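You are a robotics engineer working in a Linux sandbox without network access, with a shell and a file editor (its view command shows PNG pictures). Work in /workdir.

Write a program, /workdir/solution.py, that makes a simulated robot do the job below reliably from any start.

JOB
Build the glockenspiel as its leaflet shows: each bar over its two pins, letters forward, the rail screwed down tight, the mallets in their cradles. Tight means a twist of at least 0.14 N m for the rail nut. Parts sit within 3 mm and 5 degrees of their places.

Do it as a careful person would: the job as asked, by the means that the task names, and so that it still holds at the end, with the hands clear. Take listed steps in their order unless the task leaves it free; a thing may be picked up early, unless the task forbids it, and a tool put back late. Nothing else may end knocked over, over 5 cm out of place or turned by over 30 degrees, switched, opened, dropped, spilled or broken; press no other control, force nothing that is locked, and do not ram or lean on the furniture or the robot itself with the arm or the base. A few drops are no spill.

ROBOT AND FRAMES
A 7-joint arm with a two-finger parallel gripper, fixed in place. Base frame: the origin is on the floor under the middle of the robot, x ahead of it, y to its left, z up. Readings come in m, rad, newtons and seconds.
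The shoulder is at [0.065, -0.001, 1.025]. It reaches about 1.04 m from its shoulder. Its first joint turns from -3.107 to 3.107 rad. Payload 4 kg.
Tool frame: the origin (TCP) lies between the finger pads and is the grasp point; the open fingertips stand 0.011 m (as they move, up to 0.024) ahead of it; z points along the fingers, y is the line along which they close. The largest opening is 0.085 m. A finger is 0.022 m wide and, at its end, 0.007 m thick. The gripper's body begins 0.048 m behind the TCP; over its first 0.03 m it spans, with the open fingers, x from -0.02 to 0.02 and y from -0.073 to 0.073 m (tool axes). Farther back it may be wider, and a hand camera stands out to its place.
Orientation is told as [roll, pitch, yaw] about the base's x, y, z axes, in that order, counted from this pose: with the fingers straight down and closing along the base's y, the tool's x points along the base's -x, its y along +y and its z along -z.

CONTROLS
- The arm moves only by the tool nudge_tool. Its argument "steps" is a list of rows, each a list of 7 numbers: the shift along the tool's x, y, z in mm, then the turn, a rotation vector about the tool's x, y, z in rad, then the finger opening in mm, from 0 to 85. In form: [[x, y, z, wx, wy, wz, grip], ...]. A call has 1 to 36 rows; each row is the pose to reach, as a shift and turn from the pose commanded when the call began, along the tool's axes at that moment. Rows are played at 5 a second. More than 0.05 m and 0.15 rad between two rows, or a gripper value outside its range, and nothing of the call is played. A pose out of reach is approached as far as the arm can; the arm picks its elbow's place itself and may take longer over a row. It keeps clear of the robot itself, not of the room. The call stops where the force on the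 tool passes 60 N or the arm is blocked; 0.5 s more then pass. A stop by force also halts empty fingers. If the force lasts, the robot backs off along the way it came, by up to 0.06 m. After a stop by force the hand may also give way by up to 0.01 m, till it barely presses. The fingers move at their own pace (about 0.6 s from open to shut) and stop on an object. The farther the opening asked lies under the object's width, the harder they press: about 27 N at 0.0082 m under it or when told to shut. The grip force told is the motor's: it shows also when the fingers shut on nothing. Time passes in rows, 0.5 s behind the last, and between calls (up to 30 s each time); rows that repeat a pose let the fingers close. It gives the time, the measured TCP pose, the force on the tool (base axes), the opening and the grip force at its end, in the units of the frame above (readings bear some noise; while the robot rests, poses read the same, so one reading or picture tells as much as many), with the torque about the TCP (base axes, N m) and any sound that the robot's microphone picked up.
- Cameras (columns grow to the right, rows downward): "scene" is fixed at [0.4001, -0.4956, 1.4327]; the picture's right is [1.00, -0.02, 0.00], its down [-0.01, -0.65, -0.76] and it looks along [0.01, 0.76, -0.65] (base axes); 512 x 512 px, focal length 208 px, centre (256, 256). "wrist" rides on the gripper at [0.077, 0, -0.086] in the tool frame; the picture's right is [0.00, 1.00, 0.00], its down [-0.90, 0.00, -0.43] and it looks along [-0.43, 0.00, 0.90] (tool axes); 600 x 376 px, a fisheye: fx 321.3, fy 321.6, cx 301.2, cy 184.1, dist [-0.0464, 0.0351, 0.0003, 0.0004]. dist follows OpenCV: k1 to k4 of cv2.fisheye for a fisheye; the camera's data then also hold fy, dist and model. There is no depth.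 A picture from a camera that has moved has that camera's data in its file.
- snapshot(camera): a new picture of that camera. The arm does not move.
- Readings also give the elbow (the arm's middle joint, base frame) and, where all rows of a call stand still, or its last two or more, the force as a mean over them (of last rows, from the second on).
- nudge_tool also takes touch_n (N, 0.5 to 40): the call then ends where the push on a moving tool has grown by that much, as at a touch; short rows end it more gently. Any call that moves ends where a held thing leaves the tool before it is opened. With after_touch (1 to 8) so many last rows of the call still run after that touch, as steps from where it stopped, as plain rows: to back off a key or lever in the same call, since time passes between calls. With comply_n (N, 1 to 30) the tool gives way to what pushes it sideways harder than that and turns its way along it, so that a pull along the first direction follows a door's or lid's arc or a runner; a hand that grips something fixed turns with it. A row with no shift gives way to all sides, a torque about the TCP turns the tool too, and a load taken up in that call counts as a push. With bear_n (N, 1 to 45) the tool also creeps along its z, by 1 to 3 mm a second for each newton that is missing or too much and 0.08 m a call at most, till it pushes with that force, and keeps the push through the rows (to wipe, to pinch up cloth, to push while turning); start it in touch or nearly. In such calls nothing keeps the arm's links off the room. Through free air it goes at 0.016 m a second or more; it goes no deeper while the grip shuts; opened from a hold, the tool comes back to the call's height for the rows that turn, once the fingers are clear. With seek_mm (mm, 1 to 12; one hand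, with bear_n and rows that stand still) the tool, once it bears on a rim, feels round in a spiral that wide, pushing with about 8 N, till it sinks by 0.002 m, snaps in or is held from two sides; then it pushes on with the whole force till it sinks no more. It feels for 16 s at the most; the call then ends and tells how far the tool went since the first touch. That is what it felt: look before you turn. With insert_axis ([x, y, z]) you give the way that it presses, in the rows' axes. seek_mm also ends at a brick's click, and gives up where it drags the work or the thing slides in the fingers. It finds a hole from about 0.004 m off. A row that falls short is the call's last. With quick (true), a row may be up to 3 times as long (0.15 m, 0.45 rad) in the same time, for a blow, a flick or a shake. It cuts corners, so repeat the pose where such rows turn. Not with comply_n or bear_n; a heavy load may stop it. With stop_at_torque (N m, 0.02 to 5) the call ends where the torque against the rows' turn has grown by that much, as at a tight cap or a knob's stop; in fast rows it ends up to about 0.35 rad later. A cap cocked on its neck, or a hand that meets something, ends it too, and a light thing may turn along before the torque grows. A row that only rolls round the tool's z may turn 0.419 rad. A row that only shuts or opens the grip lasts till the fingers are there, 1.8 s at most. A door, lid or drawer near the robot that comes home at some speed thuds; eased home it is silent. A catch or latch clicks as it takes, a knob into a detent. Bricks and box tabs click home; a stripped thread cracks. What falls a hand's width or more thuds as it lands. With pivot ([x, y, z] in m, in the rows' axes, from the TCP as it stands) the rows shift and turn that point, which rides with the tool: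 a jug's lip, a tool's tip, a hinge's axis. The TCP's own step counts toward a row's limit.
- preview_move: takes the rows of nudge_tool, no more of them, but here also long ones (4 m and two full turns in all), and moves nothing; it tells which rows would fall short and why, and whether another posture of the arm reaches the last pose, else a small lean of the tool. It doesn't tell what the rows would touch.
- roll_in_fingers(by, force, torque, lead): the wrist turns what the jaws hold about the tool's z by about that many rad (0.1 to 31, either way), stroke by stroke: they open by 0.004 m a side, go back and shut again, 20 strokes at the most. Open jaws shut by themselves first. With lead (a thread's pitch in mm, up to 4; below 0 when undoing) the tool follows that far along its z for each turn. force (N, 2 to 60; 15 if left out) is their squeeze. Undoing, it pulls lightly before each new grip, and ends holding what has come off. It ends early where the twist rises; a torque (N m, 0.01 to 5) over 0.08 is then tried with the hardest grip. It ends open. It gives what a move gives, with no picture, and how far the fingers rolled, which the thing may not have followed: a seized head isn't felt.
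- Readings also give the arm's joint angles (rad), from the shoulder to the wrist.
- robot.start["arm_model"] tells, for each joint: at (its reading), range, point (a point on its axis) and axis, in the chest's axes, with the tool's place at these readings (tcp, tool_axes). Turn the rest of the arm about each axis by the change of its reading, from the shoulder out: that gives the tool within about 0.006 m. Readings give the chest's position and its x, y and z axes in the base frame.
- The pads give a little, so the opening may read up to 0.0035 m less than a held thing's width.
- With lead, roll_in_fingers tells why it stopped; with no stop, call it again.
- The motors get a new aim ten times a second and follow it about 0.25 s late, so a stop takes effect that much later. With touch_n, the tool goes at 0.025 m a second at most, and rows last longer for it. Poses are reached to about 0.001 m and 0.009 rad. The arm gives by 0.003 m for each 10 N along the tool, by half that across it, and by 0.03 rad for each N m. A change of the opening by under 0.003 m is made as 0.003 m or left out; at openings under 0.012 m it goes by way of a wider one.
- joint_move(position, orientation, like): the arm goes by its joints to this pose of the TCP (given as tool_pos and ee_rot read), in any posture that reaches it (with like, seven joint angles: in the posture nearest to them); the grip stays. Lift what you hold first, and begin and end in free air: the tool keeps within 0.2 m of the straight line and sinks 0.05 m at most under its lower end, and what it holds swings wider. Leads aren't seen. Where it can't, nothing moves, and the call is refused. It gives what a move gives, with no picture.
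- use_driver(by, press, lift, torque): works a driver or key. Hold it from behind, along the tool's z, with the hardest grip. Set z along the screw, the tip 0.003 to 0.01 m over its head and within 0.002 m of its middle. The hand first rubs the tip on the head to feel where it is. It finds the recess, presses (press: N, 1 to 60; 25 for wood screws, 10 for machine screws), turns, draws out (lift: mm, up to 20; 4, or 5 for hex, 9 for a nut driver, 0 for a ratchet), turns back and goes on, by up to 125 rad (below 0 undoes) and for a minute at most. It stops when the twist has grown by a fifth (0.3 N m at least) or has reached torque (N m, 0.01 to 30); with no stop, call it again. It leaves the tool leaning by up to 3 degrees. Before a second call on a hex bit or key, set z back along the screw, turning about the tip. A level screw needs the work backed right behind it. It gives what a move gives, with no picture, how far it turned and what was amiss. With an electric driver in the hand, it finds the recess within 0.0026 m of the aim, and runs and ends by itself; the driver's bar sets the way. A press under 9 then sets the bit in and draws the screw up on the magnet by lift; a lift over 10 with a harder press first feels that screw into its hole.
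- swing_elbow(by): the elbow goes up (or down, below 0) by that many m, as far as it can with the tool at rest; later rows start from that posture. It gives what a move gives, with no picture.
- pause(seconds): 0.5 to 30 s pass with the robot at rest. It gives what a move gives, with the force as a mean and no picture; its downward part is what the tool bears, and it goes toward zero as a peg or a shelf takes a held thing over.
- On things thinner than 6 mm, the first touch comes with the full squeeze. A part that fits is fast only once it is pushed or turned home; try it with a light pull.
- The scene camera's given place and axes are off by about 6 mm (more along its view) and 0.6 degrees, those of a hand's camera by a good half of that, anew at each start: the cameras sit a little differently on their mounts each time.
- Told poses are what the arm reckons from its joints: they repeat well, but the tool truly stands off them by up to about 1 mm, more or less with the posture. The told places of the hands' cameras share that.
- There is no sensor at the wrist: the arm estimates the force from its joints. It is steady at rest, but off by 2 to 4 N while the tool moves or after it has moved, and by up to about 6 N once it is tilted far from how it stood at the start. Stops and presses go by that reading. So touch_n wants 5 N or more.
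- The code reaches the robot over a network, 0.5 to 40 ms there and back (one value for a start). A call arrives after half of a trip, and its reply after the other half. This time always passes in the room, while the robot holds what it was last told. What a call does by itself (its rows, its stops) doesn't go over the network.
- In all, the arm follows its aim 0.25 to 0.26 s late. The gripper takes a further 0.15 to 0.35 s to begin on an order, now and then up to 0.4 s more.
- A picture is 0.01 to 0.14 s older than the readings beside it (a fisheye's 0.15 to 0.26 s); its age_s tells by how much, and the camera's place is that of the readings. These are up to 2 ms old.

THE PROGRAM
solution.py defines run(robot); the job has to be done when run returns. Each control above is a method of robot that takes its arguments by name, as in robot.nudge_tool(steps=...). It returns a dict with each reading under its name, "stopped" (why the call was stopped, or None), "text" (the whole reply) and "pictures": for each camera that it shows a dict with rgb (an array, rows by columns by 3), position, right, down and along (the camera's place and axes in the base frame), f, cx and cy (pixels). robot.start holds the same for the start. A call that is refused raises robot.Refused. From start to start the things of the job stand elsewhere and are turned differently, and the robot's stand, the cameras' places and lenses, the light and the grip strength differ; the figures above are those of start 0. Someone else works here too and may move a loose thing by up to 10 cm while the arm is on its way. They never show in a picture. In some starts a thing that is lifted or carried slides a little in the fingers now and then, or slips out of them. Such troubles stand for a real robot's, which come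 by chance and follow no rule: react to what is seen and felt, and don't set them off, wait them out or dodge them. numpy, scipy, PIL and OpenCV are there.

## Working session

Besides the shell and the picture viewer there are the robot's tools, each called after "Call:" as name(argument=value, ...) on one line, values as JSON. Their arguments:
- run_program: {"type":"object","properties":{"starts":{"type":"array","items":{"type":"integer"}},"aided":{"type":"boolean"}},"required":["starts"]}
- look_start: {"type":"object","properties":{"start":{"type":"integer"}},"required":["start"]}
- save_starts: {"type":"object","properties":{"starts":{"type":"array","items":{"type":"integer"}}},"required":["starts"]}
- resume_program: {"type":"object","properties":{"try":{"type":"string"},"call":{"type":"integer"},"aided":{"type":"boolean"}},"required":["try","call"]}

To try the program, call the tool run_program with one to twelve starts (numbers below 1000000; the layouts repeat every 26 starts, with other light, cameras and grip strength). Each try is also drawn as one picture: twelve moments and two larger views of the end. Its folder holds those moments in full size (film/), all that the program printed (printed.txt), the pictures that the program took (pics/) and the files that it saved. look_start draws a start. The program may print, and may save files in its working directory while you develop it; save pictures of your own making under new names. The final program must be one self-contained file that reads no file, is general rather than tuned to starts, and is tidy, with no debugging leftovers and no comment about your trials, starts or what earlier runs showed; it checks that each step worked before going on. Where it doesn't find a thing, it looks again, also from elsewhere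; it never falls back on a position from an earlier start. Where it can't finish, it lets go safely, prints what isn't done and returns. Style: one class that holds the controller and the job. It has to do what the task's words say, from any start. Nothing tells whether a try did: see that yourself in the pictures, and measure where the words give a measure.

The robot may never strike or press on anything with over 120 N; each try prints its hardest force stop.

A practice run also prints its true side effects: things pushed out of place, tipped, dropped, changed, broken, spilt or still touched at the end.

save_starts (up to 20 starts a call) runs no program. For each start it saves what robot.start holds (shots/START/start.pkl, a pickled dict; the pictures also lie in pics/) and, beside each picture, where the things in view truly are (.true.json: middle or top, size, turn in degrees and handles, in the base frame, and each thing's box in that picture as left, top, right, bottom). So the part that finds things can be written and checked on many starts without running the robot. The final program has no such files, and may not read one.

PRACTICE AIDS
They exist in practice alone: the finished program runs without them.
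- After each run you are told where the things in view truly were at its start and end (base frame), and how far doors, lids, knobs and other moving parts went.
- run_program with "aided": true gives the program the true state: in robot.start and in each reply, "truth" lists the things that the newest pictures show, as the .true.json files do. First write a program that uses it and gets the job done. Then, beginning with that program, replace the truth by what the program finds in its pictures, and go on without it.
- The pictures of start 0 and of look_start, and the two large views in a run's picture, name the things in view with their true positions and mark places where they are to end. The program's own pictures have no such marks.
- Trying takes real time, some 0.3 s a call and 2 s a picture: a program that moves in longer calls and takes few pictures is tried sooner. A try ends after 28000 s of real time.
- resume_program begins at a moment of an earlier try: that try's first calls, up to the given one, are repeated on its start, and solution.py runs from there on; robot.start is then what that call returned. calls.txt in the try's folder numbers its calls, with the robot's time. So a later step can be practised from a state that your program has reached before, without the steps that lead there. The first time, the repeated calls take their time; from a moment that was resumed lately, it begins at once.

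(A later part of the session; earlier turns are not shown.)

```bash
cd /workdir/dev; cat p0_head.py p1_motion.py
```

```text
"""Builds the glockenspiel: eight bars, the keeper rail, two nuts and two mallets.

Poses are 4 x 4 matrices in the base frame, lengths are metres. The axes of the instrument's
frame stand on the table under its middle: x runs from the long bars to the short ones, y from
the mallets to the rail. Parts are found as outlines in the pictures of the hand's camera, and
each is aimed from a picture that shows it in the fingers together with its place.
"""
from contextlib import suppress
from functools import partial
from itertools import islice, product
from types import SimpleNamespace

import cv2
import numpy as np
from scipy.optimize import least_squares
from scipy.spatial.transform import Rotation

MM = 1e-3
UP = np.array([0.0, 0.0, 1.0])

# The kit. Bars are listed in the leaflet's order.
BAR_NAMES = ['red', 'orange', 'yellow', 'green', 'teal', 'blue', 'purple', 'pink']
BAR_HUES = [(-7, 13), (16, 36), (37, 70), (105, 145), (152, 195), (203, 235), (258, 320), (325, 362)]
BAR_LENGTHS = 0.15 * 2 ** (-np.array([0, 2, 4, 5, 7, 9, 11, 12]) / 24)
BAR_WIDTH, BAR_HEIGHT, BAR_HOLE = 25 * MM, 5 * MM, 2.85 * MM
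NODE = 0.276                      # a bar's holes lie this share of its length from its middle
PIN_X, ROW_Y, FELT_Z = (31 * np.arange(8) - 108.5) * MM, 67.5 * MM, 32 * MM
PINS = np.array([(x, y) for x, length in zip(PIN_X, BAR_LENGTHS) for y in (ROW_Y, ROW_Y - 2 * NODE * length)])
PLATE, FEET, BEVEL = np.array([160, 107.5, 12]) * MM, 3 * MM, 1.7 * MM
STUD_X, COLLAR_Z, STUD_Z = 146 * MM, 43 * MM, 62 * MM
RAIL_HALF, RAIL_HOLE = np.array([158, 9, 4]) * MM, 3.5 * MM
NUT_RADIUS, NUT_HEIGHT, NUT_BORE = 11 * MM, 12 * MM, 3.2 * MM
SHAFT_RADIUS, TAIL_X, HEAD_X, HEAD_RADIUS = 3.5 * MM, -100 * MM, 98 * MM, 9.5 * MM
CRADLE_Y, CRADLE_Z = (-65.5 * MM, -91.5 * MM), 25.5 * MM
MAT = np.array([100, 150, 5]) * MM          # the bars and mallets come on two such mats
MAT_BARS_Y, MAT_MALLET_Y, SLAT_Z, REST_MALLET_Z = -60 * MM, 121 * MM, 15 * MM, 19 * MM
LEAFLET_WIDTH, LEAFLET_HEIGHT, LEAFLET_LEAN = 420 * MM, 300 * MM, 0.49
PLATE_COLOUR = np.array([1.0, 0.72, 0.44])
PALE_HUE = 27.5                   # from here on wood is the plate's or a slat's, not the dark rail's
TABLE_Z = 0.725                   # first guess of a table's height; it is measured

# The hand.
UPPER_ARM, FOREARM, WRIST_TO_TCP = 0.4208, 0.3143, 0.3095
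EASY_STRETCH, FULL_STRETCH = 0.69, 0.729
MOUNT_PLACE, MOUNT_ANGLES = (0.0768, 0.0, -0.0866), (-0.445, 0.0, np.pi / 2)
PAD_HALF = 11 * MM
APPROACH = 32 * MM                # the fingers wait this far over a part for a last look
SURVEYS = ((0.29, 0.0), (0.25, 0.06), (0.25, -0.06))      # camera distance, shift of the looks
TWIST = 0.4                       # N m at which a stroke on a nut ends
KNURL = 0.34 * MM                 # the least that the fingers part when their pads slip round a nut


def pose(place=(0, 0, 0), turn=(0, 0, 0)):
    """A pose from a place and a rotation vector or matrix."""
    out = np.eye(4)
    out[:3, :3] = turn if np.ndim(turn) == 2 else Rotation.from_rotvec(turn).as_matrix()
    out[:3, 3] = place
    return out


def flat(place, yaw=0.0):
    return pose(place, (0, 0, yaw))


def inv(a):
    return pose(-a[:3, 3] @ a[:3, :3], a[:3, :3].T)


def apply(a, points):
    return np.asarray(points) @ a[:3, :3].T + a[:3, 3]


def shifted(a, by):
    return pose(a[:3, 3] + by, a[:3, :3])


def rotvec(a):
    return Rotation.from_matrix(a[:3, :3]).as_rotvec()


def gap(a, b):
    """The distance and the angle between two poses."""
    d = inv(a) @ b
    return np.linalg.norm(d[:3, 3]), np.linalg.norm(rotvec(d))


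def blend(a, b, share):
    d = inv(a) @ b
    return a @ pose(d[:3, 3] * share, rotvec(d) * share)


def yaw_of(a):
    return np.arctan2(a[1, 0], a[0, 0])


def tilt_of(a):
    return np.arccos(np.clip(abs(a[2, 2]), 0, 1))


def wrap(angle):
    return (angle + np.pi) % (2 * np.pi) - np.pi


def unit(v):
    v = np.asarray(v, float)
    return v / (np.linalg.norm(v, axis=-1, keepdims=True) + 1e-12)


def hand(place, heading, lean=0.0):
    """A tool pose with the camera on the side `heading` and the fingers leaning that way."""
    ahead = np.array([np.cos(heading), np.sin(heading), 0.0])
    x = np.cos(lean) * ahead + np.sin(lean) * UP
    z = np.sin(lean) * ahead - np.cos(lean) * UP
    return pose(place, np.column_stack([x, np.cross(z, x), z]))


def hue_and_saturation(colours):
    return cv2.cvtColor(np.nanmedian(colours, 0).astype(np.float32)[None, None], cv2.COLOR_RGB2HSV)[0, 0, :2]


def tip_length(opening):
    """How far the fingertips stand ahead of the TCP at an opening."""
    return np.interp(opening / MM, [0, 12, 25, 35, 45, 60, 85], [24.2, 24.6, 24.2, 23.4, 22.2, 19.1, 11.3]) * MM


# Outlines are rows of: point, tangent, outward direction, colour change going outward (0: any).

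def marks(points, tangents, outward, tint=(0, 0, 0)):
    return np.hstack(np.broadcast_arrays(np.atleast_2d(points), tangents, outward, np.asarray(tint, float)))


def line(a, b, outward, tint=(0, 0, 0), step=4 * MM, least=6):
    a, b = np.asarray(a, float), np.asarray(b, float)
    length = np.linalg.norm(b - a)
    spare = min(1.5 * MM / length, 0.3)
    share = np.linspace(spare, 1 - spare, max(least, int(length / step)))[:, None]
    return marks(a + share * (b - a), unit(b - a), unit(outward), tint)


def ring(centre, radius, tint=(0, 0, 0), angles=np.arange(12) * np.pi / 6):
    out = np.column_stack([np.cos(angles), np.sin(angles), 0 * angles])
    return marks(np.asarray(centre) + radius * out, np.cross(UP, out), out, tint)


def box_outline(eye, place, half, tint=(0, 0, 0), step=4 * MM, creases=False):
    """The silhouette of a box with the pose `place`, as seen from `eye`, and the creases within it."""
    eye, axes, rows = apply(inv(place), eye), np.eye(3), []
    for (along, i, j), si, sj in product(((0, 1, 2), (1, 0, 2), (2, 0, 1)), (-1, 1), (-1, 1)):
        facing = np.array([si * eye[i] - half[i], sj * eye[j] - half[j]]) / np.linalg.norm(eye)
        if (facing.prod() < 0 or creases and facing.min() > 0.2) and half[along] > 3 * MM:
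            middle = si * half[i] * axes[i] + sj * half[j] * axes[j]
            ends = apply(place, [middle - half[along] * axes[along], middle + half[along] * axes[along]])
            rows.append(line(*ends, place[:3, :3] @ (si * axes[i] + sj * axes[j]), tint, step))
    return np.vstack(rows)


def rod_outline(eye, a, b, radius, tint=(0, 0, 0), least=3):
    a, b = np.asarray(a, float), np.asarray(b, float)
    side = unit(np.cross(b - a, eye - a))
    return np.vstack([line(a + s * radius * side, b + s * radius * side, s * side, tint, least=least) for s in (-1, 1)])


def ball_outline(eye, centre, radius, away, tint=(0, 0, 0), spread=1.2, count=7):
    """The part of a ball's silhouette that faces `away`."""
    sight = unit(np.asarray(centre) - eye)
    side = unit(np.cross(sight, away))
    angles = np.linspace(-spread, spread, count)[:, None]
    out = np.cos(angles) * np.cross(side, sight) + np.sin(angles) * side
    return marks(centre + radius * out, np.cross(sight, out), out, tint)


def post_outline(eye, foot, radius, height, tint, count=7):
    """An upright cylinder: the near rim of its foot and its sides."""
    foot = np.asarray(foot, float)
    arc = np.arctan2(*(eye - foot)[1::-1]) + np.linspace(-1.3, 1.3, count)
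    return np.vstack([ring(foot, radius, tint, arc), rod_outline(eye, foot, foot + height * UP, radius, tint, least=2)])


def plate_outline(eye):
    """The silhouette of the frame's plate, which stands on feet and has rounded edges."""
    half = np.r_[PLATE[:2], (PLATE[2] - FEET) / 2]
    rows = box_outline(eye, pose((FEET + half[2]) * UP), half - BEVEL, (-0.7, 0, 0.7))
    normal = unit(np.cross(rows[:, 3:6], rows[:, :3] - eye))
    rows[:, :3] += BEVEL * normal * np.sign((normal * rows[:, 6:9]).sum(1, keepdims=True))
    return rows


def frame_outline(eye):
    rows = [box_outline(eye, flat((0, ROW_Y, FELT_Z - 0.65 * MM)), np.array([125.85, 4.92, 0.65]) * MM, (0.3, 1, 0)),
            box_outline(eye, flat((0, -2.57 * MM, FELT_Z - 0.65 * MM), 0.1138), np.array([128.65, 5.87, 0.65]) * MM,
                        (0.3, 1, 0)),
            plate_outline(eye)]
    for x, y in PINS:
        rows.append(post_outline(eye, (x, y, FELT_Z + 0.6 * MM), 2 * MM, 7.25 * MM, (1, 0, 0), 4))
        rows.append(ball_outline(eye, (x, y, FELT_Z + 7.85 * MM), 2 * MM, UP, (1, 0, 0), count=4))
    for x in (-STUD_X, STUD_X):
        rows.append(post_outline(eye, (x, ROW_Y, 30.8 * MM), 6.65 * MM, 12 * MM, (-0.3, -0.3, 1)))
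        rows.append(rod_outline(eye, (x, ROW_Y, 52 * MM), (x, ROW_Y, STUD_Z - MM), 3 * MM, least=5))
    return np.vstack(rows)


def bar_outline(index, eye):
    """A bar has its origin in its middle and its letter at the end toward -x."""
    length = BAR_LENGTHS[index]
    top = np.sign(eye[2]) * BAR_HEIGHT / 2
    holes = [ring((s * NODE * length, 0, top), BAR_HOLE) for s in (-1, 1)]
    half = np.array([length, BAR_WIDTH, BAR_HEIGHT]) / 2
    return np.vstack([box_outline(eye, pose(), half, step=2.5 * MM, creases=True)] + holes * bool(abs(unit(eye)[2]) > 0.4))


def rail_outline(eye):
    holes = [ring((s * STUD_X, 0, np.copysign(RAIL_HALF[2], eye[2])), RAIL_HOLE) for s in (-1, 1)]
    return np.vstack([box_outline(eye, pose(), RAIL_HALF, creases=True)] + holes * bool(abs(unit(eye)[2]) > 0.4))


def nut_outline(eye):
    """A nut's silhouette, the crease over its wall, and its bore unless the eye looks through that from close by."""
    top, angles, distance = np.copysign(NUT_HEIGHT / 2, eye[2]) * UP, np.arange(36) * np.pi / 18, np.linalg.norm(eye)
    wall = (eye[0] * np.cos(angles) + eye[1] * np.sin(angles) - NUT_RADIUS) / distance
    face = (abs(eye[2]) - NUT_HEIGHT / 2) / distance
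    rows = [ring(top, NUT_RADIUS, angles=angles[(wall * face <= 0) | (np.minimum(wall, face) > 0.25)]),
            ring(-top, NUT_RADIUS, angles=angles[wall > 0])]
    if wall.max() > 0.25:
        rows.append(rod_outline(eye, -top, top, NUT_RADIUS, least=2 if face > 0.5 else 6))
    if face > 0.5 and (wall.max() > 0.25 or distance > 0.14):
        rows.append(ring(top, NUT_BORE, (0.6, 0.6, 0.6), angles[::2]))
    return np.vstack(rows)


def turned_outline(outline, order, eye):
    """The outline of a thing that stands on its edge, with its axes in another order."""
    rows = outline(eye[np.argsort(order)])
    return np.hstack([rows[:, first:first + 3][:, order] for first in (0, 3, 6)] + [rows[:, 9:]])


def mallet_outline(eye):
    """By the light, the shaft is brighter or just paler than what lies under it; its points take turns to try both."""
    axis = np.array([1.0, 0, 0])
    shaft = rod_outline(eye, TAIL_X * axis, (HEAD_X - HEAD_RADIUS + 0.6 * MM) * axis, SHAFT_RADIUS, (-1, 0, 0.4))
    shaft[::2, 9:] = (0.5, 0, -1)
    return np.vstack([shaft, ball_outline(eye, HEAD_X * axis, HEAD_RADIUS, axis, (0.6, 0.6, 0.6), spread=2.3, count=30)])


def leaflet_outline(eye):
    """The leaflet has its origin on the table under the middle of its lower edge."""
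    left, up = np.array([-LEAFLET_WIDTH / 2, 0, 0]), np.array([0, np.sin(LEAFLET_LEAN), np.cos(LEAFLET_LEAN)])
    tint = (-1.3, -0.3, 1.4)
    return np.vstack([line(left, -left, -up, tint, 10 * MM)] +
                     [line(s * left, s * left + LEAFLET_HEIGHT * up, s * left, tint, 10 * MM) for s in (-1, 1)])


def box_points(half, step):
    """Points along the edges of a box."""
    rows = []
    for along, i, j in ((0, 1, 2), (1, 0, 2), (2, 0, 1)):
        run = np.linspace(-1, 1, max(2, int(2 * half[along] / step) + 2))
        for si in (-1, 1):
            for sj in (-1, 1):
                edge = np.zeros((len(run), 3))
                edge[:, along], edge[:, i], edge[:, j] = run, si, sj
                rows.append(edge * half)
    return np.vstack(rows)


def span(low, high):
    """A box, as pose and half sizes, from two corners in millimetres."""
    low, high = np.array(low) * MM, np.array(high) * MM
    return pose((low + high) / 2), np.abs(high - low) / 2


def finger_boxes(opening):
    """Boxes round the pads, fingers and knuckles, in the tool's axes."""
    w, tip, boxes = opening / 2 / MM, tip_length(opening) / MM, []
    for s in (-1, 1):
        boxes += [span((-11, s * w, tip - 38), (11, s * (w + 7), tip)),
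                  span((-8, s * (w + 7), tip - 40), (8, s * (w + 13), tip - 3)),
                  span((-19, s * (w + 1), -60), (19, s * (w + 34), tip - 41))]
    return boxes


def hand_boxes(opening):
    """The fingers, the palm, the wrist, the camera and the plug behind it."""
    return finger_boxes(opening) + [span((-12, -71, -88), (12, 71, -48)), span((-46, -46, -340), (46, 46, -78)),
                                    span((46, -66, -135), (115, 66, -72)), span((-70, -15, -135), (-40, 15, -95))]


def frame_boxes():
    """The plate, the two ribs, the pins, the studs with their collars, and the cradles."""
    front, half = span((-134, -9, 0), (134, 9, 32))
    boxes = [span((-160, -108, 0), (160, 108, 12)), span((-156, 58, 0), (156, 77, 32)),
             (flat((0, -2.6 * MM, 0), 0.1138) @ front, half)]
    boxes += [span((x - 2.5, y - 2.5, 30), (x + 2.5, y + 2.5, 42)) for x, y in PINS / MM]
    for x in (-146, 146):
        boxes += [span((x - 7, 60, 30), (x + 7, 75, 43)), span((x - 4, 64, 40), (x + 4, 71, 62))]
    return boxes + [span((x - 4, -102, 0), (x + 4, -55, 32)) for x in (-76, 80)]


def mat_boxes():
    """The mat, the two slats under the bars and the two posts under the mallet."""
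    return [span((-100, -150, -10), (100, 150, 3)), span((-100, -91, 0), (100, -82, 14)),
            span((-100, -38, 0), (100, -29, 14)), span((-81, 109, 0), (-71, 132, 26)), span((75, 109, 0), (85, 132, 26))]


def leaflet_boxes(spare=0):
    """The leaning sheet with the prop behind it."""
    sheet, half = span((-210 - spare, -1, -5), (210 + spare, 175, 301))
    return [(pose(turn=(-LEAFLET_LEAN, 0, 0)) @ sheet, half)]


def placed(place, boxes):
    return [(place @ box, half) for box, half in boxes]


def clearance(ones, others):
    """The least gap between two lists of boxes, by their separating axes; pairs that are far apart are left out."""
    (a, half_a), (b, half_b) = (map(np.array, zip(*boxes)) for boxes in (ones, others))
    apart = (np.linalg.norm(b[None, :, :3, 3] - a[:, None, :3, 3], axis=2)
             - np.linalg.norm(half_a, axis=1)[:, None] - np.linalg.norm(half_b, axis=1))
    i, j = np.nonzero(apart <= max(apart.min(), 20 * MM))
    back = a[i, :3, :3].swapaxes(1, 2)
    turn, shift = back @ b[j, :3, :3], back @ (b[j] - a[i])[:, :3, 3:]
    own, theirs = np.broadcast_to(np.eye(3), turn.shape), turn.swapaxes(1, 2)
    axes = unit(np.concatenate([own, theirs, np.cross(own[:, :, None], theirs[:, None]).reshape(-1, 9, 3)], 1))
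    gaps = np.abs(axes @ shift) - np.abs(axes) @ half_a[i, :, None] - np.abs(axes @ turn) @ half_b[j, :, None]
    return gaps.max(1).min()


def behind(eye, points, boxes, margin=1.2 * MM):
    """Which points the boxes hide from the eye."""
< truncated lines 330-477 >
...rough poses, one a row. Returns why the arm stopped early, if it did."""
        if opening is not None:
            self.opening = opening
        for first in range(0, len(poses), 36):
            part, start = poses[first:first + 36], self.aim
            rows = [[*(d[:3, 3] / MM).tolist(), *rotvec(d).tolist(), float(self.opening / MM)]
                    for d in (inv(start) @ p for p in part)]
            self.reading = self.robot.nudge_tool(steps=rows, **options)
            ended_early = self.reading['stopped'] or 'out of reach' in self.reading['text']
            if not ended_early and not self.stands_at(part[-1]):
                print('LAG', np.round(gap(part[-1], self.tool), 4), np.round(self.reading['joint angles'], 2))  # DEV
                self.reading = self.robot.pause(seconds=1)
            arrived = self.stands_at(part[-1])
            self.aim = part[-1] if arrived and not ended_early else self.tool
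            print('SHORT', np.round(gap(part[-1], self.tool), 4), np.round(self.reading['joint angles'], 2), round(self.stretch(part[-1]), 3), [l[50:130] for l in self.reading['text'].split('\n') if 'out of' in l]) if not self.reading['stopped'] and (ended_early or not arrived) else 0  # DEV
            if self.reading['stopped'] or not arrived:
                return self.reading['stopped'] or 'fell short'
        return None

    @staticmethod
    def rows(a, b, step=0.04, turn=0.12):
        distance, angle = gap(a, b)
        count = int(max(1, np.ceil(distance / step), np.ceil(angle / turn)))
        return [blend(a, b, k / count) for k in range(1, count + 1)]

    def move(self, *targets, opening=None, step=0.04, rest=1, **options):
        """Goes straight from pose to pose."""
        poses = [self.aim]
        for target in targets:
            poses += self.rows(poses[-1], target, step, min(0.12, 4 * step))
        return self.play(poses[1:] + poses[-1:] * rest, opening, **options)

    def set_fingers(self, opening):
        self.play([self.aim] * 2, opening)

    def lift_elbow(self):
        """Brings the elbow up again if it has drifted to one side."""
        ahead, elbow = unit(self.to_wrist(self.tool)), np.array(self.reading['elbow']) - self.shoulder
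        side = unit(np.cross(UP, ahead))
        if abs(elbow @ side) > 0.5 * elbow @ np.cross(ahead, side):
            print('ELBOW', np.round(self.reading['joint angles'], 2))  # DEV
            self.reading = self.robot.swing_elbow(by=0.25)

    def perch(self, bearing, radius=0.45, lean=0.65):
        """A pose high above the table."""
        return hand(self.shoulder + [radius * np.cos(bearing), radius * np.sin(bearing), 0.03], bearing, lean)

    def unwind(self, tool):
        """Goes to a pose in free air by the joints, into the arm's usual posture."""
        angles = Rotation.from_matrix(tool[:3, :3] @ np.diag([-1.0, 1.0, -1.0])).as_euler('xyz')
        self.reading = self.robot.joint_move(position=tool[:3, 3].tolist(), orientation=angles.tolist(),
                                             like=[float(self.bearing(tool[:3, 3])), 0.2, 0, 1.6, 0, 0.8, 0])
        self.aim = self.tool

    # ---------------------------------------------------------------- keeping clear

    def reachable(self, tool, spare=0.0):
        """Whether the arm takes a pose with its elbow up and its wrist joints inside their ranges."""
        stretch, ahead = self.stretch(tool), unit(self.to_wrist(tool))
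        if not 0.27 < stretch < FULL_STRETCH + spare:
            return False
        side = unit(np.cross(UP, ahead))
        bend = np.arccos(min(1, (FOREARM ** 2 + stretch ** 2 - UPPER_ARM ** 2) / (2 * FOREARM * stretch)))
        hinge = np.cross(np.cos(bend) * ahead + np.sin(bend) * np.cross(side, ahead), tool[:3, 2])
        return hinge @ side > 0.3 - 30 * spare and -unit(hinge) @ tool[:3, 1] > np.cos(2.7)

    def place_of(self, part):
        return self.frame @ part.seat if part.done else part.pose

    def obstacles(self, but=None):
        """Boxes round all that is known to stand in the way; the leaflet's comes last."""
        boxes = [(pose((0, 0, self.table - 0.503)), np.array([2, 2, 0.5]))]
        boxes += [box for part in self.kit if part.pose is not None and part is not but and part is not self.part
                  for box in bulk(part, self.place_of(part))]
        boxes += [box for mat in self.mats for box in placed(mat, mat_boxes())]
        if self.frame is not None:
            boxes += placed(self.frame, frame_boxes())
            if self.leaflet is not None:
                boxes += placed(self.leaflet, leaflet_boxes())
            else:
                boxes += placed(self.frame @ pose((0, 0.12, 0)), leaflet_boxes(spare=110))
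        return boxes

    def routes(self, start, goal):
        """Ways between two poses as lists of corners, low and direct ones first."""
        def raised(tool, z):
            tool = shifted(tool, UP * max(0, self.table + z - tool[2, 3]))
            inward = unit((self.shoulder - tool[:3, 3]) * (1, 1, 0))
            return shifted(tool, inward * max(0, self.stretch(tool) - FULL_STRETCH + 3 * MM))

        def forward(tool):
            return shifted(tool, -self.frame[:3, 1] * max(0, apply(inv(self.frame), tool[:3, 3])[1] - 0.02))

        middle, halfway = apply(self.frame, (0, -0.1, 0.1)), (start + goal)[:3, 3] / 2
        ways = [[], [forward(start)], [forward(goal)], [forward(start), forward(goal)],
                [hand(halfway, self.bearing(halfway), 0.1)],
                [forward(start), hand(middle, self.bearing(middle), 0.2), forward(goal)]]
        for heights in ((0.06, 0.08, 0.1, 0.12), (0.15, 0.19, 0.24)):
            for way, z in product(ways, heights):
                if self.part is not None or z > 0.09:
                    yield [start] + [raised(corner, z) for corner in (start, *way, goal)] + [goal]

    def escapes(self, tool):
        """Poses before and above one in a tight corner, with the hand more upright."""
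        upright = hand(tool[:3, 3], self.bearing(tool[:3, 3]))
        for back, up, side, share in product((0.15, 0.1, 0.2), (0.04, 0.01, 0.08), (0, 0.04, -0.04), (0.3, 0.1)):
            yield shifted(blend(tool, upright, share), self.frame[:3, :3] @ (side, -back, up))

    def travel(self, goal, opening=None):
        """Goes to a pose by a way that keeps the hand and its load clear of everything known."""
        def free(tool):
            least = min(margin, here + gap(self.aim, tool)[0] / 10, there + gap(goal, tool)[0] / 10)
            return self.reachable(tool, 3 * MM) and clearance(placed(tool, boxes), obstacles) > least

        def passable(*corners):
            return all(free(tool) for a, b in zip(corners, corners[1:]) for tool in self.rows(a, b, 0.012, 0.06))

        def ends():
            yield self.aim, goal
            yield from product(*([end, *islice((via for via in self.escapes(end) if passable(end, via)), 2)]
                                 for end in (self.aim, goal)))

        self.lift_elbow()
        if opening is not None and opening < self.opening:
            self.set_fingers(opening)
        obstacles, boxes = self.obstacles(), hand_boxes(self.opening if opening is None else opening)
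        if self.part is not None:
            boxes = hand_boxes(self.part.width) + bulk(self.part, self.held)
        here, there = (clearance(placed(tool, boxes), obstacles) - MM for tool in (self.aim, goal))
        for margin in (10 * MM, 3 * MM):
            for corners in (corners for pair in ends() for corners in self.routes(*pair) if passable(*corners)):
                corners = [b for a, b in zip([self.aim] + corners, corners + [goal]) if max(gap(a, b)) > 1e-4]
                why = self.move(*corners or [goal], opening=opening, step=0.045 if self.part is None else 0.022, rest=2)
                if why:
                    raise Setback(f'the arm stopped on its way: {why}')
                self.aim = blend(self.aim, self.tool, 0.4)
                return
        raise Setback('no clear way for the hand')

    def look_at(self, point, distance, turn=0.0, slant=0.0, opening=0.085):
        """Takes a picture of a point from overhead, or with a slant, as nearly as the arm can."""
        obstacles, bearing = self.obstacles(), self.bearing(point)
        square = yaw_of(self.frame) + np.pi / 2
        leans = sorted((0.0, 0.2, 0.4, 0.55, 0.7, 0.85, 1.0), key=lambda lean: abs(lean + slant - 0.38))
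        headings = (square + turn, bearing + turn / 2, bearing, bearing - 0.5, bearing + 0.5)
        for sight, lean, heading in product(((0, -0.05, 1), (0, -0.35, 1.15), (0, -0.55, 1.5)), leans, headings):
            tool = hand((0, 0, 0), heading, lean)
            tool = shifted(tool, point - apply(tool @ self.mount, distance * np.array(sight)))
            if (self.reachable(tool) and self.stretch(tool) < 0.715
                    and clearance(placed(tool, hand_boxes(opening)), obstacles) > 15 * MM):
                self.travel(tool, opening)
                return self.look()
        return None

    # ---------------------------------------------------------------- seeing

    def view_of(self, picture):
        axes = Rotation.from_matrix(np.column_stack([picture[k] for k in ('right', 'down', 'along')])).as_matrix()
        told, image = pose(picture['position'], axes), (picture['rgb'] * self.balance).astype(np.float32)
        return dict(picture, image=image, grain=np.median(np.linalg.norm(cv2.Laplacian(image, -1), axis=2)), told=told,
                    camera=told @ self.trim, tool=told @ inv(self.mount), opening=self.reading['width'])

    def look(self):
        return self.view_of(self.robot.snapshot(camera='wrist')['pictures']['wrist'])

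    @staticmethod
    def project(view, points):
        q = apply(inv(view['camera']), points)
        radius = np.hypot(q[..., 0], q[..., 1]) + 1e-12
        angle = np.minimum(np.arctan2(radius, q[..., 2]), 1.6)
        scale = angle * np.polyval([*view['dist'][::-1], 1], angle ** 2) / radius
        return scale[..., None] * q[..., :2] * (view['f'], view['fy']) + (view['cx'], view['cy'])

    def visible(self, view, pixels):
        """Which pixels lie in the picture and clear of the gripper."""
        if 'mask' not in view:
            mask = view['mask'] = np.pad(np.ones(np.array(view['image'].shape[:2]) - 6, np.uint8), 3)
            for place, half in placed(view['tool'], finger_boxes(view['opening'])):
                corners = self.project(view, apply(place, box_points(half, 0.02))).astype(np.float32)
                hull = np.round(cv2.convexHull(corners) * 4).astype(np.int32)
                cv2.fillConvexPoly(mask, hull, 0, shift=2)
                cv2.polylines(mask, [hull], True, 0, 5, shift=2)
        return self.sample(view['mask'], pixels, cv2.INTER_NEAREST) > 0

    @staticmethod
    def sample(image, pixels, mode=cv2.INTER_LINEAR):
        grid = np.ascontiguousarray(pixels, np.float32)
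        out = cv2.remap(image, grid if grid.ndim == 3 else grid[:, None], None, mode)
        return out if grid.ndim == 3 else out[:, 0]

    def edges(self, view, outline, place, reach, hidden):
        """Seeks each point of an outline within `reach` pixels across its edge.

        Returns the points, the pixels that each moves outward for a metre along the base's
        axes, the pixels by which its edge lies farther out, the edge's contrast, and on which
        side it is darker.
        """
        rows = outline(apply(inv(place), view['camera'][:3, 3]))
        points = apply(place, rows[:, :3])
        pixels = self.project(view, points)
        seen = self.visible(view, pixels) & ~behind(view['camera'][:3, 3], points, hidden)
        if not seen.any():
            return np.zeros((0, 3)), np.zeros((0, 3)), np.zeros(0), np.zeros(0), np.zeros(0)
        rows, points, pixels = rows[seen], points[seen], pixels[seen]
        slopes = np.stack([self.project(view, points + 1e-5 * axis) - pixels for axis in np.eye(3)], -1) / 1e-5
        along = unit(np.einsum('nij,nj->ni', slopes, rows[:, 3:6] @ place[:3, :3].T))
        across = along[:, ::-1] * (1, -1)
        across *= np.sign(np.einsum('ni,nij,nj->n', across, slopes, rows[:, 6:9] @ place[:3, :3].T))[:, None]
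        steps = np.arange(-reach - 1, reach + 1.01, 0.25)
        run = pixels[:, None] + steps[None, :, None] * across[:, None]
        profile = sum(self.sample(view['image'], run + s * along[:, None], cv2.INTER_CUBIC) for s in (-0.8, 0, 0.8)) / 3
        change, steps, tint = profile[:, 6:] - profile[:, :-6], steps[3:-3], rows[:, 9:]
        contrast = np.where(tint.any(1)[:, None], np.einsum('nsc,nc->ns', change, tint), np.linalg.norm(change, axis=2))
        before, here, after = contrast[:, :-2], contrast[:, 1:-1], contrast[:, 2:]
        peaks = np.where((here > before) & (here >= after), here, 0)
        best = np.arange(len(rows)), np.argmax(peaks * np.exp(-0.5 * (steps[1:-1] / reach) ** 2), 1)
        bend = np.minimum(before[best] - 2 * here[best] + after[best], -1e-6)
        offset = steps[1:-1][best[1]] + 0.25 * np.clip(0.5 * (before[best] - after[best]) / bend, -0.5, 0.5)
        darker = np.tanh(-change[:, 1:-1][best].mean(1) / 25)
        return points, np.einsum('ni,nij->nj', across, slopes), offset, np.maximum(peaks[best], 0), darker

    @staticmethod
    def weights(offset, contrast, reach):
        """Faint edges and outliers count for less."""
        return contrast ** 2 / (contrast ** 2 + 64) / (1 + (offset / max(0.5, reach / 3)) ** 2) ** 2 / 0.5 ** 2

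    def fit(self, views, outline, place, slack, reaches=(8, 5, 3, 2, 1.5), hidden=()):
        """Fits a thing's pose to its edges. `slack` is how far the pose may be off, along and
        about the thing's own axes, in mm and mrad. Bright things may look a little larger than
        they are. Returns the pose and the share of its outline in view that was found."""
        start, prior = place, np.diag(1 / np.r_[np.maximum(slack, 0.01) * MM, 0.3] ** 2)
        for reach in reaches:
            found = [self.edges(view, outline, place, reach, hidden) for view in views]
            points, slopes, offset, contrast, darker = (np.concatenate(part) for part in zip(*found))
            if len(points) < 12:
                return place, 0.0
            turning = np.cross(points - place[:3, 3], slopes)
            jacobian = np.column_stack([slopes @ place[:3, :3], turning @ place[:3, :3], darker])
            drift = inv(start) @ place
            step = np.zeros(7)
            for widen in (4, 2, 1, 1):
                weighted = jacobian.T * self.weights(offset - jacobian @ step, contrast, reach * widen)
                step = np.linalg.solve(weighted @ jacobian + prior,
                                       weighted @ offset - prior @ np.r_[drift[:3, 3], rotvec(drift), 0])
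            place = place @ pose(step[:3], step[3:6])
        return place, float(np.mean((np.abs(offset - jacobian @ step) < 0.8) & (contrast > 4)))
```

```bash
cd /workdir/dev; sed -n '326,428p' p0_head.py; sed -n 1,52p p1_motion.py
```

```text
def behind(eye, points, boxes, margin=1.2 * MM):
    """Which points the boxes hide from the eye."""
    hit = np.zeros(len(points), bool)
    for place, half in boxes:
        start, ends = apply(inv(place), eye), apply(inv(place), points)
        shares = (np.array([-1, 1])[:, None, None] * (half + margin) - start) / (ends - start + 1e-12)
        enter, leave = shares.min(0).max(1), shares.max(0).min(1)
        hit |= (enter < leave) & (enter < 1) & (leave > 0)
    return hit


def grip_at(x, z, heading, lean, width, corner=0.87):
    """A tool pose in a part's axes; the pads reach down to the height z and close on the place x,
    which lies that far toward their lower corner when they lean."""
    tool, tip = hand((0, 0, 0), heading, lean), tip_length(width)
    middle = apply(tool, (-corner * PAD_HALF * np.tanh(lean / 0.4), 0, tip))
    lowest = apply(tool, [(-PAD_HALF, 0, tip), (PAD_HALF, 0, tip)])[:, 2].min()
    return shifted(tool, (x - middle[0], -middle[1], z - lowest))


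def make_part(kind, name, seat, turns, forms, **facts):
    """A part of the kit.

    seat: its pose in the frame's axes; seats: the same with the turns that may be added, each with a
    cost; hover: how far over its seat it is just clear; rest: the height of its origin as it comes;
    length, hues: of its coloured face; turning: the grips that turn it over or round; tried, stuck:
    where it has been gripped and pushed.
    Its forms, lying flat and standing on its edge, differ in these facts. half: the half sizes of a
    box round it; width: what the fingers close on; grips: the ways to hold it, each with a cost.
    """
    return SimpleNamespace(kind=kind, name=name, seat=seat, seats=[(cost, seat @ turn) for cost, turn in turns],
                           forms=forms, pose=None, done=False, face_down=False, tried=[], stuck=[], **forms[0], **facts)


def slab_forms(outline, half, spots, depth):
    """The forms of a bar or the rail, which is gripped at these spots, each with its cost, down to that depth."""
    def form(on_edge, outline, half, depth):
        grips = [(cost + 400 * high + (lean < 0), grip_at(x * np.cos(heading), high - depth, heading, lean, 2 * half[1]))
                 for (cost, x), high, heading, lean in product(spots, (0, 1.5 * MM), (0, np.pi), np.arange(-4, 5) * 0.15)]
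        return dict(on_edge=on_edge, outline=outline, half=half, width=2 * half[1], grips=grips)

    return [form(False, outline, half, depth), form(True, partial(turned_outline, outline, [0, 2, 1]), half[[0, 2, 1]], 0)]


def make_bar(index):
    length = BAR_LENGTHS[index]
    spots = [(20 * abs(x), x) for x in np.linspace(-1, 1, 9) * (length / 2 - 8 * MM)]
    forms = slab_forms(partial(bar_outline, index), np.array([length, BAR_WIDTH, BAR_HEIGHT]) / 2, spots, BAR_HEIGHT / 2)
    turning = [(0, grip_at((12 * MM - length / 2) * np.cos(heading), -BAR_HEIGHT / 2, heading, lean, BAR_WIDTH))
               for heading, lean in product((0, np.pi), (0.6, 0.7, 0.8, 0.9))]
    seat = flat((PIN_X[index], ROW_Y - NODE * length, FELT_Z + BAR_HEIGHT / 2), np.pi / 2)
    return make_part('bar', f'{BAR_NAMES[index]} bar', seat, [(0, pose())], forms, turning=turning, length=length,
                     hues=BAR_HUES[index], rest=SLAT_Z + BAR_HEIGHT / 2, hover=13 * MM)


def make_rail():
    spots = [(25 * abs(x - 0.078), x) for x in (0.078, 0.092, 0.063, 0.048, 0.033)]
    turns = [(12 * abs(roll), pose(turn=(roll, 0, 0)) @ flat((0, 0, 0), yaw))
             for roll, yaw in product(np.linspace(-0.16, 0.16, 17), (0, np.pi))]
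    return make_part('rail', 'rail', flat((0, ROW_Y, COLLAR_Z + RAIL_HALF[2])), turns,
                     slab_forms(rail_outline, RAIL_HALF, spots, 2.5 * MM), length=2 * RAIL_HALF[0], hues=(8, 34),
                     rest=RAIL_HALF[2], hover=24 * MM)


def make_nut(which, x):
    width, half, circle = 2 * NUT_RADIUS, np.array([NUT_RADIUS, NUT_RADIUS, NUT_HEIGHT / 2]), np.arange(96) * np.pi / 48
    lying = dict(on_edge=False, outline=nut_outline, half=half,
                 grips=[(100 * high, grip_at(0, high - 4 * MM, heading, lean, width))
                        for high, heading, lean in product((0, 3.5 * MM), circle, np.linspace(0, 1.1, 12) ** 0.7)])
    standing = dict(on_edge=True, outline=partial(turned_outline, nut_outline, [2, 0, 1]), half=half[[2, 0, 1]],
                    grips=[(100 * abs(aside), grip_at(aside, -6 * MM, heading, lean, width))
                           for aside, heading, lean in product((0, -7 * MM, 7 * MM), (0, np.pi), np.arange(-3, 7) * 0.15)])
    return make_part('nut', f'{which} nut', flat((x, ROW_Y, COLLAR_Z + 2 * RAIL_HALF[2] + NUT_HEIGHT / 2)),
                     [(0, flat((0, 0, 0), yaw)) for yaw in circle[::4]], [lying, standing],
                     turning=[(0, grip_at(0, -4 * MM, 0, lean, width)) for lean in (0.9, 1.0, 1.1)],
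                     width=width, length=width, rest=NUT_HEIGHT / 2, hover=15 * MM)


def make_mallet(which, y):
    """Only grips near the head, with the camera on that side, show the head in the fingers."""
    width, leans = 2 * SHAFT_RADIUS, (-0.25, 0, 0.25, 0.5)
    grips = [(15 * abs(x - 0.04) + 200 * high + (lean < 0), pose(turn=(roll, 0, 0)) @ grip_at(x, high - 6 * MM, 0, lean, width))
             for x, high, roll, lean in product((0.04, 0.025, 0.055), (0, 3 * MM), np.linspace(-0.75, 0.75, 11), leans)]
    turning = [(15 * abs(x - 0.04), grip_at(x, -5 * MM, heading, lean, width))
               for x, heading, lean in product((0.06, 0.04, 0.02, 0.005, -0.025, -0.055), (0, np.pi), leans)]
    lying = dict(on_edge=False, outline=mallet_outline, half=np.array([HEAD_X + HEAD_RADIUS, SHAFT_RADIUS, SHAFT_RADIUS]))
    return make_part('mallet', f'{which} mallet', flat((0, y, CRADLE_Z)),
                     [(0, pose(turn=(roll, 0, 0))) for roll in np.linspace(-0.9, 0.9, 13)], [lying], grips=grips,
                     turning=turning, width=width, length=192 * MM, hues=(12, 55), rest=REST_MALLET_Z, hover=15 * MM)


def make_kit():
    """The parts, in the leaflet's order."""
    return [*map(make_bar, range(8)), make_rail(), make_nut('left', -STUD_X), make_nut('right', STUD_X),
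            make_mallet('rear', CRADLE_Y[0]), make_mallet('front', CRADLE_Y[1])]


def bulk(part, place):
    """Boxes round a part at a pose."""
    head = [(place @ pose((HEAD_X, 0, 0)), np.full(3, HEAD_RADIUS))] if part.kind == 'mallet' else []
    return [(place, part.half)] + head
class Setback(Exception):
    """A step did not work and may be tried again."""


class Failure(Exception):
    """The job cannot go on."""


class Builder:
    """The controller of the arm, its sight, and the job."""

    def __init__(self, robot):
        self.robot = robot
        self.reading = robot.start
        self.aim = self.tool                  # the pose that the arm was last told to hold
        self.opening = min(self.reading['width'], 0.085)
        arm = robot.start['arm_model']
        self.shoulder = np.array(robot.start['chest position']) + [*arm['point'][0][:2], arm['point'][1][2]]
        self.mount = pose(MOUNT_PLACE, Rotation.from_euler('xyz', MOUNT_ANGLES).as_matrix())
        self.trim = pose()                    # the camera's true pose in its told pose
        self.balance = np.ones(3)             # gains that take the colour cast out of its pictures
        self.table = TABLE_Z
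        self.frame = self.leaflet = None
        self.kit = make_kit()
        self.mats = []
        self.part = self.held = None          # the part in the fingers and its pose in the tool's axes

    # ---------------------------------------------------------------- moving

    @property
    def tool(self):
        turn = Rotation.from_euler('xyz', self.reading['ee_rot']).as_matrix() @ np.diag([-1.0, 1.0, -1.0])
        return pose(self.reading['tool_pos'], turn)

    def stands_at(self, tool):
        return np.all(np.less(gap(tool, self.tool), (6 * MM, 0.05)))

    def to_wrist(self, tool):
        """The line from the shoulder to the wrist that a tool pose needs."""
        return tool[:3, 3] - WRIST_TO_TCP * tool[:3, 2] - self.shoulder

    def stretch(self, tool):
        return np.linalg.norm(self.to_wrist(tool))

    def bearing(self, place):
        return np.arctan2(place[1] - self.shoulder[1], place[0] - self.shoulder[0])

    def play(self, poses, opening=None, **options):
        """Goes through poses, one a row. Returns why the arm stopped early, if it did."""
        if opening is not None:
            self.opening = opening
        for first in range(0, len(poses), 36):
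```

```bash
cd /workdir/dev; sed -n 1,290p p4_job.py
```

```text
    # ---------------------------------------------------------------- taking a part

    def strain(self, tool):
        """How awkward a pose is for the arm; infinite if it cannot take it."""
        if not self.reachable(tool, 2 * MM):
            return np.inf
        return (tilt_of(tool) + 0.1 * abs(wrap(yaw_of(tool) - self.bearing(tool[:3, 3])))
                + 15 * max(0, self.stretch(tool) - EASY_STRETCH) + 1.5 * (not self.reachable(tool)))

    def effort(self, tool, opening, obstacles):
        """The strain of a pose, and more where the hand has little room; infinite if it has none."""
        strain = self.strain(tool)
        if strain == np.inf:
            return strain
        boxes = placed(tool, hand_boxes(opening))
        room, to_leaflet = clearance(boxes, obstacles[:-1]), clearance(boxes, obstacles[-1:])
        if room < 0.4 * MM or to_leaflet < -9 * MM:
            return np.inf
        return strain + 100 * max(0, 4 * MM - room) + 20 * max(0, 15 * MM - to_leaflet) + 200 * max(0, 3 * MM - to_leaflet)

    def choose_seat(self, part, held, seats, obstacles):
        """The cost of the easiest of some seats for a part that is held so, and that seat."""
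        least, best, back = np.inf, part.seat, inv(held)
        for bound, extra, seat in sorted(((extra + self.strain(self.frame @ seat @ back), extra, seat)
                                          for extra, seat in seats), key=lambda way: way[0]):
            if bound >= least:
                break
            cost = extra + self.effort(shifted(self.frame @ seat @ back, part.hover * UP), part.width + 7 * MM, obstacles)
            if cost < least:
                least, best = cost, seat
        return least, best

    def choose_grip(self, part, grips, seats):
        """The tool's pose in the part's axes, and the opening, that suit both taking it and one of the seats."""
        obstacles, least, best = self.obstacles(part), np.inf, None
        for bound, extra, grip in sorted(((extra + self.strain(part.pose @ grip), extra, grip) for extra, grip in grips),
                                         key=lambda way: way[0]):
            if bound >= least:
                break
            tools = [shifted(part.pose @ grip, high * UP) for high in (0, APPROACH)]
            failed = sum(np.all(np.less(gap(tools[0], tried), (12 * MM, 0.35))) for tried in part.tried)
            extra += 0.3 * failed ** 2 if failed < 4 else np.inf
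            cost, opening = min((extra + narrow + max(self.effort(tool, part.width + spare, obstacles) for tool in tools),
                                 part.width + spare) for narrow, spare in ((0, 13 * MM), (0.15, 8 * MM), (0.4, 5 * MM)))
            if cost < least:
                cost += self.choose_seat(part, inv(grip), seats, obstacles)[0]
            if cost < least:
                least, best = cost, (grip, opening)
        return best

    def lay_bys(self, part, avoid=()):
        """Free places across the mats or before the frame, as seats; the more room round one, the less it costs."""
        obstacles, seats = [*self.obstacles(part), *avoid], []
        if part.kind == 'rail':
            spots = [self.frame @ flat((x, y, part.half[2])) for x, y in product(np.linspace(-0.03, 0.03, 7), (-0.15, -0.135))]
        else:
            spots = [mat @ flat((x, y, MAT[2] + part.half[2]), yaw)
                     for mat, x, y, yaw in product(self.mats, (-0.02, 0.02), np.linspace(0, 0.09, 7), (-0.25, 0, 0.25))]
        for spot in spots:
            margins = sum(clearance([(spot, part.half + np.array(room) * MM)], obstacles) > 0
                          for room in ((3, 6, 0), (10, 18, 0), (10, 30, 0)))
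            seats += [(2 / margins, inv(self.frame) @ spot @ flat((0, 0, 0), turn)) for turn in (0, np.pi) if margins]
        return seats

    def errands(self, part):
        """What may be done with a part, the most useful first, each with the grips and the seats for it.
        What lies askew is laid on a free spot, and what lies the wrong way up is turned over there."""
        if not part.face_down and not part.on_edge:
            yield self.put, part.grips, [(cost + 0.15 * gap(part.pose, self.frame @ seat)[1], seat)
                                         for cost, seat in part.seats]
        grips, spots = part.grips, self.lay_bys(part)
        if part.kind == 'mallet':
            grips, spots = grips + part.turning, [(cost, spot) for cost, spot in spots if spot[0, 0] > 0]
        elif part.kind == 'nut' and (part.on_edge or part.face_down):
            tip = pose(turn=(0, -1.05, 0)) if part.on_edge else pose(5 * MM * UP, (0, 1.35, 0))
            stands = [(cost, spot @ flat((0, 0, 0), yaw) @ tip) for (cost, spot), yaw in product(spots, (0, np.pi / 2))]
            if part.on_edge:
                yield self.roll_over, grips, stands
            for side in (1.4, -1.4, 1.0, -1.0, 2.0, -2.0) if part.face_down else ():
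                part.pose = flat(part.pose[:3, 3], self.bearing(part.pose[:3, 3]) + side)
                yield self.roll_over, part.turning, stands
        elif part.on_edge:
            yield self.roll_over, grips, [(cost, spot @ pose(turn=(roll, 0, 0)))
                                          for (cost, spot), roll in product(spots, (-0.7, 0.7))]
        elif part.face_down:
            obstacles, foot = self.obstacles(part), pose((part.length / 2, 0, 0))
            stands = [(cost + 4 * angle, spot @ foot @ pose(turn=(0, angle, 0)) @ inv(foot) @ pose(turn=np.pi * axis))
                      for (cost, spot), angle, axis in product(spots, (1.2, 1.3, 1.4), np.eye(3)[:2])]
            turning = [(self.choose_seat(part, inv(grip), stands, obstacles)[0], grip) for _, grip in part.turning]
            yield self.tip_over, turning, stands
            spots = [(cost + min(extra + self.effort(self.frame @ spot @ grip, part.width + 11 * MM, obstacles)
                                 for extra, grip in turning), spot) for cost, spot in spots]
        yield self.lay_down, grips, spots
        roll = np.arctan2(part.pose[2, 1], part.pose[2, 2])
        upright = pose(turn=(-roll, 0, 0)) @ pose(-0.8 * part.half[1] * abs(np.sin(roll)) * UP)
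        yield (self.lay_down, [(cost, upright @ grip) for cost, grip in grips],
               [(cost, spot @ inv(upright)) for cost, spot in spots])

    def slides(self, part):
        """Ways to slide a part to where it can be gripped: the easiest first: each a cost, the pose
        of the shut fingers behind the part or on its top, which of the two it is, and the shift."""
        def pushing(tool, by):
            return max(self.effort(shifted(tool, share * by + 2 * MM * UP), 0.0, obstacles) for share in (0, 0.3, 0.7, 1))

        obstacles, level, ways = self.obstacles(part), flat(part.pose[:3, 3], yaw_of(part.pose)), []
        least = min(clearance([(shifted(level, MM * UP), part.half)], obstacles), 0) - MM
        front = min(apply(inv(self.frame), level[:3, 3])[1], -0.15) - 5 * MM
        for angle in np.arange(8) * np.pi / 4:
            way, square = level @ flat((0, 0, 0), angle), abs(np.sin(2 * angle)) < 0.5
            depth = part.half[round(abs(np.sin(angle)))]
            topples = part.on_edge and square and depth == part.half.min()
            for distance in np.arange(15, 125, 10) * MM:
                there = shifted(level, distance * way[:3, 0])
                if (clearance([(shifted(there, MM * UP), part.half)], obstacles) < least
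                        or apply(inv(self.frame), there[:3, 3])[1] < front):
                    break
                if clearance(bulk(part, shifted(there, 20 * MM * UP)), obstacles) < 0:
                    continue
                if topples or any(self.effort(there @ grip, part.width + 11 * MM, obstacles) < 2.5 for _, grip in part.grips):
                    by, high = (distance + 6 * MM) * way[:3, 0], part.half[2] - 6 * MM if topples else MM - part.half[2]
                    spots = [(0, 0, part.half[2])]
                    if part.kind == 'nut' or square:
                        spots += [(-depth - 15 * MM, side, high) for side in (0, -5 * MM, 5 * MM)]
                    for on_top, group in ((True, spots[:1]), (False, spots[1:])):
                        tools = [way @ pose(spot) @ grip_at(0, 0, turn, lean, 0.0)
                                 for spot, turn, lean in product(group, np.arange(16) * np.pi / 8, (0, 0.3, 0.6, 0.9))
                                 if on_top or abs(np.sin(2 * turn)) < 0.5]
                        for cost, tool in sorted(((pushing(tool, by), tool) for tool in tools), key=lambda way: way[0])[:1]:
                            ways += [(cost + 10 * distance + on_top, tool, on_top, by)] * bool(cost < np.inf)
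                    break
        return sorted(ways, key=lambda way: way[0])

    def slide(self, part, ways):
        """Pushes or draws a part to a freer spot, by another way if one has failed."""
        _, tool, on_top, by = ways[sum(gap(part.pose, other)[0] < 8 * MM for other in part.stuck) % len(ways)]
        part.stuck.append(part.pose)
        self.travel(shifted(tool, APPROACH * UP), 0.0)
        self.lower(self.rows(self.aim, shifted(tool, -5 * MM * UP * on_top), 0.003))
        if on_top:
            self.move(shifted(self.aim, by), step=0.004, bear_n=9)
        else:
            self.move(shifted(self.aim, 2 * MM * UP * bool(self.reading['stopped'])))
            self.move(shifted(self.aim, by), step=0.004, touch_n=14)
            self.move(shifted(self.aim, -3 * MM * unit(by)))
        part.pose = shifted(part.pose, (self.tool - tool)[:3, 3] * (1, 1, 0))

    def make_room(self, part):
        """Slides a part that cannot be gripped, or else lays aside a loose part that stands in the way of that."""
        ways = self.slides(part)
        print('   slides', [(round(float(w[0]), 1), w[2], np.round(w[3] @ self.frame[:3, :2] * 1e3).tolist()) for w in ways])  # DEV
        if ways:
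            return self.slide(part, ways)
        for other in sorted(self.neighbours(part, 0.1), key=lambda other: len(other.tried)):
            place, other.pose = other.pose, None
            ways = self.slides(part)
            other.pose = place
            if ways and self.examine(other, place):
                spots = self.lay_bys(other, bulk(part, shifted(part.pose, ways[0][3])))
                if self.fetch(other, lambda _: [(self.lay_down, other.grips, spots)]):
                    return

    def plan(self, part, errands):
        """The best errand that a grip allows, its seats, that grip and the opening."""
        for errand, grips, seats in errands(part):
            way = self.choose_grip(part, grips, seats)
            if way:
                return errand, seats, *way
        return None

    def fetch(self, part, errands):
        """Brings the open fingers over a part, makes sure that it still lies there, takes it and runs one of
        the errands. Returns which, or None if there is no room for the fingers."""
        for _ in range(3):
            plan = self.plan(part, errands)
            if not plan:
                return None
            errand, seats, grip, opening = plan
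            self.travel(shifted(part.pose @ grip, APPROACH * UP), opening)
            view = self.look()
            slack = (2, 2, 0, 0, 0, 40) if part.kind == 'nut' else (4, 4, 0, 0, 0, 40)
            place, share = self.fit([view], part.outline, part.pose, slack, (10, 7, 5, 3, 2, 1.5))
            mark = max(self.likeness(view, part, place), self.agreement(view, part, place), share * part.on_edge)
            print(part.name, 'seen', errand.__name__, fmt(inv(self.frame) @ place), round(mark, 2), 'tool', fmt(inv(self.frame) @ self.tool), opening)  # DEV
            distance, angle = gap(part.pose, place)
            if mark < 0.58 or distance < 7 * MM and angle < 0.15:
                break
            part.pose = place
        part.tried.append(part.pose @ grip)
        if mark < 0.58 or distance > 7 * MM:
            raise Setback('it is not where it was')
        part.pose = place
        self.pick(part, grip)
        errand(part, seats)
        return errand

    def lower(self, poses, force=6.0):
        """Goes down through poses until the hand touches. Returns how far it is still above the last."""
        self.play(poses, touch_n=force)
        return self.tool[2, 3] - poses[-1][2, 3]

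    def holding(self):
        return self.reading['gripper_force'] > 8 and -3.6 * MM < self.reading['width'] - self.part.width < 3 * MM

    def pick(self, part, grip):
        tool = part.pose @ grip
        self.move(shifted(tool, APPROACH * 0.6 * UP), step=0.01, rest=0)
        short = self.lower(self.rows(self.aim, tool, 0.004) + [tool] * 2)
        if short > 2 * MM:
            short = self.lower(self.rows(self.aim, tool, 0.002) + [tool] * 2)
        if short > {'nut': 5, 'rail': 4}.get(part.kind, 2) * MM:
            part.tried.append(tool)
            raise Setback('the fingers met something on their way down')
        if self.reading['stopped']:
            self.move(shifted(self.aim, 1.5 * MM * UP))
        self.set_fingers(0.0)
        self.part, self.held = part, inv(self.tool) @ part.pose
        self.held[1, 3] = 0
        print('   gripped', self.reading['width'], self.reading['gripper_force'], fmt(grip @ inv(self.tool) @ part.pose), round(short * 1e3, 1))  # DEV
        if not self.holding():
            raise Setback('the fingers did not close on it')
        self.carry(shifted(self.aim, 20 * MM * UP), step=0.007)

    def carry(self, tool, **options):
        why = self.move(tool, rest=2, **options)
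        if why or not self.holding():
            raise Setback(why or 'it slipped out of the fingers')

    def lay_down(self, part, seats):
        """Lowers the held part onto one of these spots and lets it go."""
        tool = self.frame @ self.choose_seat(part, self.held, seats, self.obstacles())[1] @ inv(self.held)
        self.travel(shifted(tool, 20 * MM * UP))
        self.lower(self.rows(self.aim, tool, 0.003))
        state(self, '   laid')  # DEV
        self.release()

    def tip_over(self, part, seats):
        """Stands the held bar on its far end, past the upright, and lets it fall on its back."""
        self.lay_down(part, seats)
        upright = part.pose[:3, 0] * np.sign(part.pose[2, 0])
        foot = part.pose[:3, 3] - upright * part.length / 2
        part.pose = flat(foot + BAR_HEIGHT / 2 * UP, np.arctan2(upright[1], upright[0])) @ pose((part.length / 2, 0, 0))

    def roll_over(self, part, seats):
        """Sets a nut that is upside down on its rim, or lays flat what stands on its edge, a nut with its +x face up."""
        self.lay_down(part, seats)
        ahead = -part.pose[:3, 2] if part.kind == 'nut' else part.pose[:3, 0]
        vars(part).update(part.forms[not part.on_edge], face_down=False)
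        part.pose = flat(part.pose[:3, 3], np.arctan2(ahead[1], ahead[0]))

    # ---------------------------------------------------------------- seating a part

    def check_hold(self, view):
        """Measures how the part lies in the fingers: as before, or else somewhere round there after a slide."""
        part, fits = self.part, []
        slack = {'nut': (2, 2, 1, 20, 20, 0), 'mallet': (6, 1, 2, 0, 80, 20)}.get(part.kind, (5, 1, 2, 15, 80, 20))
        slides = product(np.array([0, -6, 6, -13, 13]) * MM, (0,) if part.kind == 'nut' else (0, -0.1, 0.1))
        for slide, pitch in [(0, 0), *slides]:
            guess = view['tool'] @ pose((0, 0, 0.02), (0, pitch, 0)) @ pose((slide, 0, -0.02)) @ self.held
            place = self.fit([view], part.outline, guess, slack, (8, 5, 3, 2, 1.5) if fits else (3, 2, 1.5))[0]
            fits.append((self.agreement(view, part, place) - 0.04 * min(len(fits), 2), place))
            if fits[-1][0] > 0.85:
                break
        mark, place = max(fits, key=lambda fit: fit[0])
        print('   hold', fmt(inv(view['tool'] @ self.held) @ place), round(mark, 2), len(fits))  # DEV
        if mark < (0.35 if part.kind == 'nut' else 0.5):
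            raise Setback('it does not lie well in the fingers')
        self.held = inv(view['tool']) @ place
        return place

    def aim_at_seat(self, part, seats):
        """Brings the held part over its seat by sight, and returns the seat's pose."""
        seat, frame = self.choose_seat(part, self.held, seats, self.obstacles())[1], self.frame
        self.travel(shifted(frame @ seat, (part.hover + 10 * MM) * UP) @ inv(self.held))
        for _ in range(4):
            if not self.holding():
                raise Setback('it slipped out of the fingers')
            view = self.look()
            frame = self.follow_frame([view], bulk(part, self.check_hold(view)))
            nearby = [(extra + gap(seat, other)[1], other) for extra, other in seats]
            cost, seat = self.choose_seat(part, self.held, nearby, self.obstacles())
            if cost == np.inf:
                raise Setback('it cannot be seated the way it is held')
            target = shifted(frame @ seat, part.hover * UP) @ inv(self.held)
            distance, angle = gap(self.tool, target)
            if distance < 3 * MM and angle < 0.03:
                break
            self.carry(target, step=0.005)
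        return frame @ seat
```

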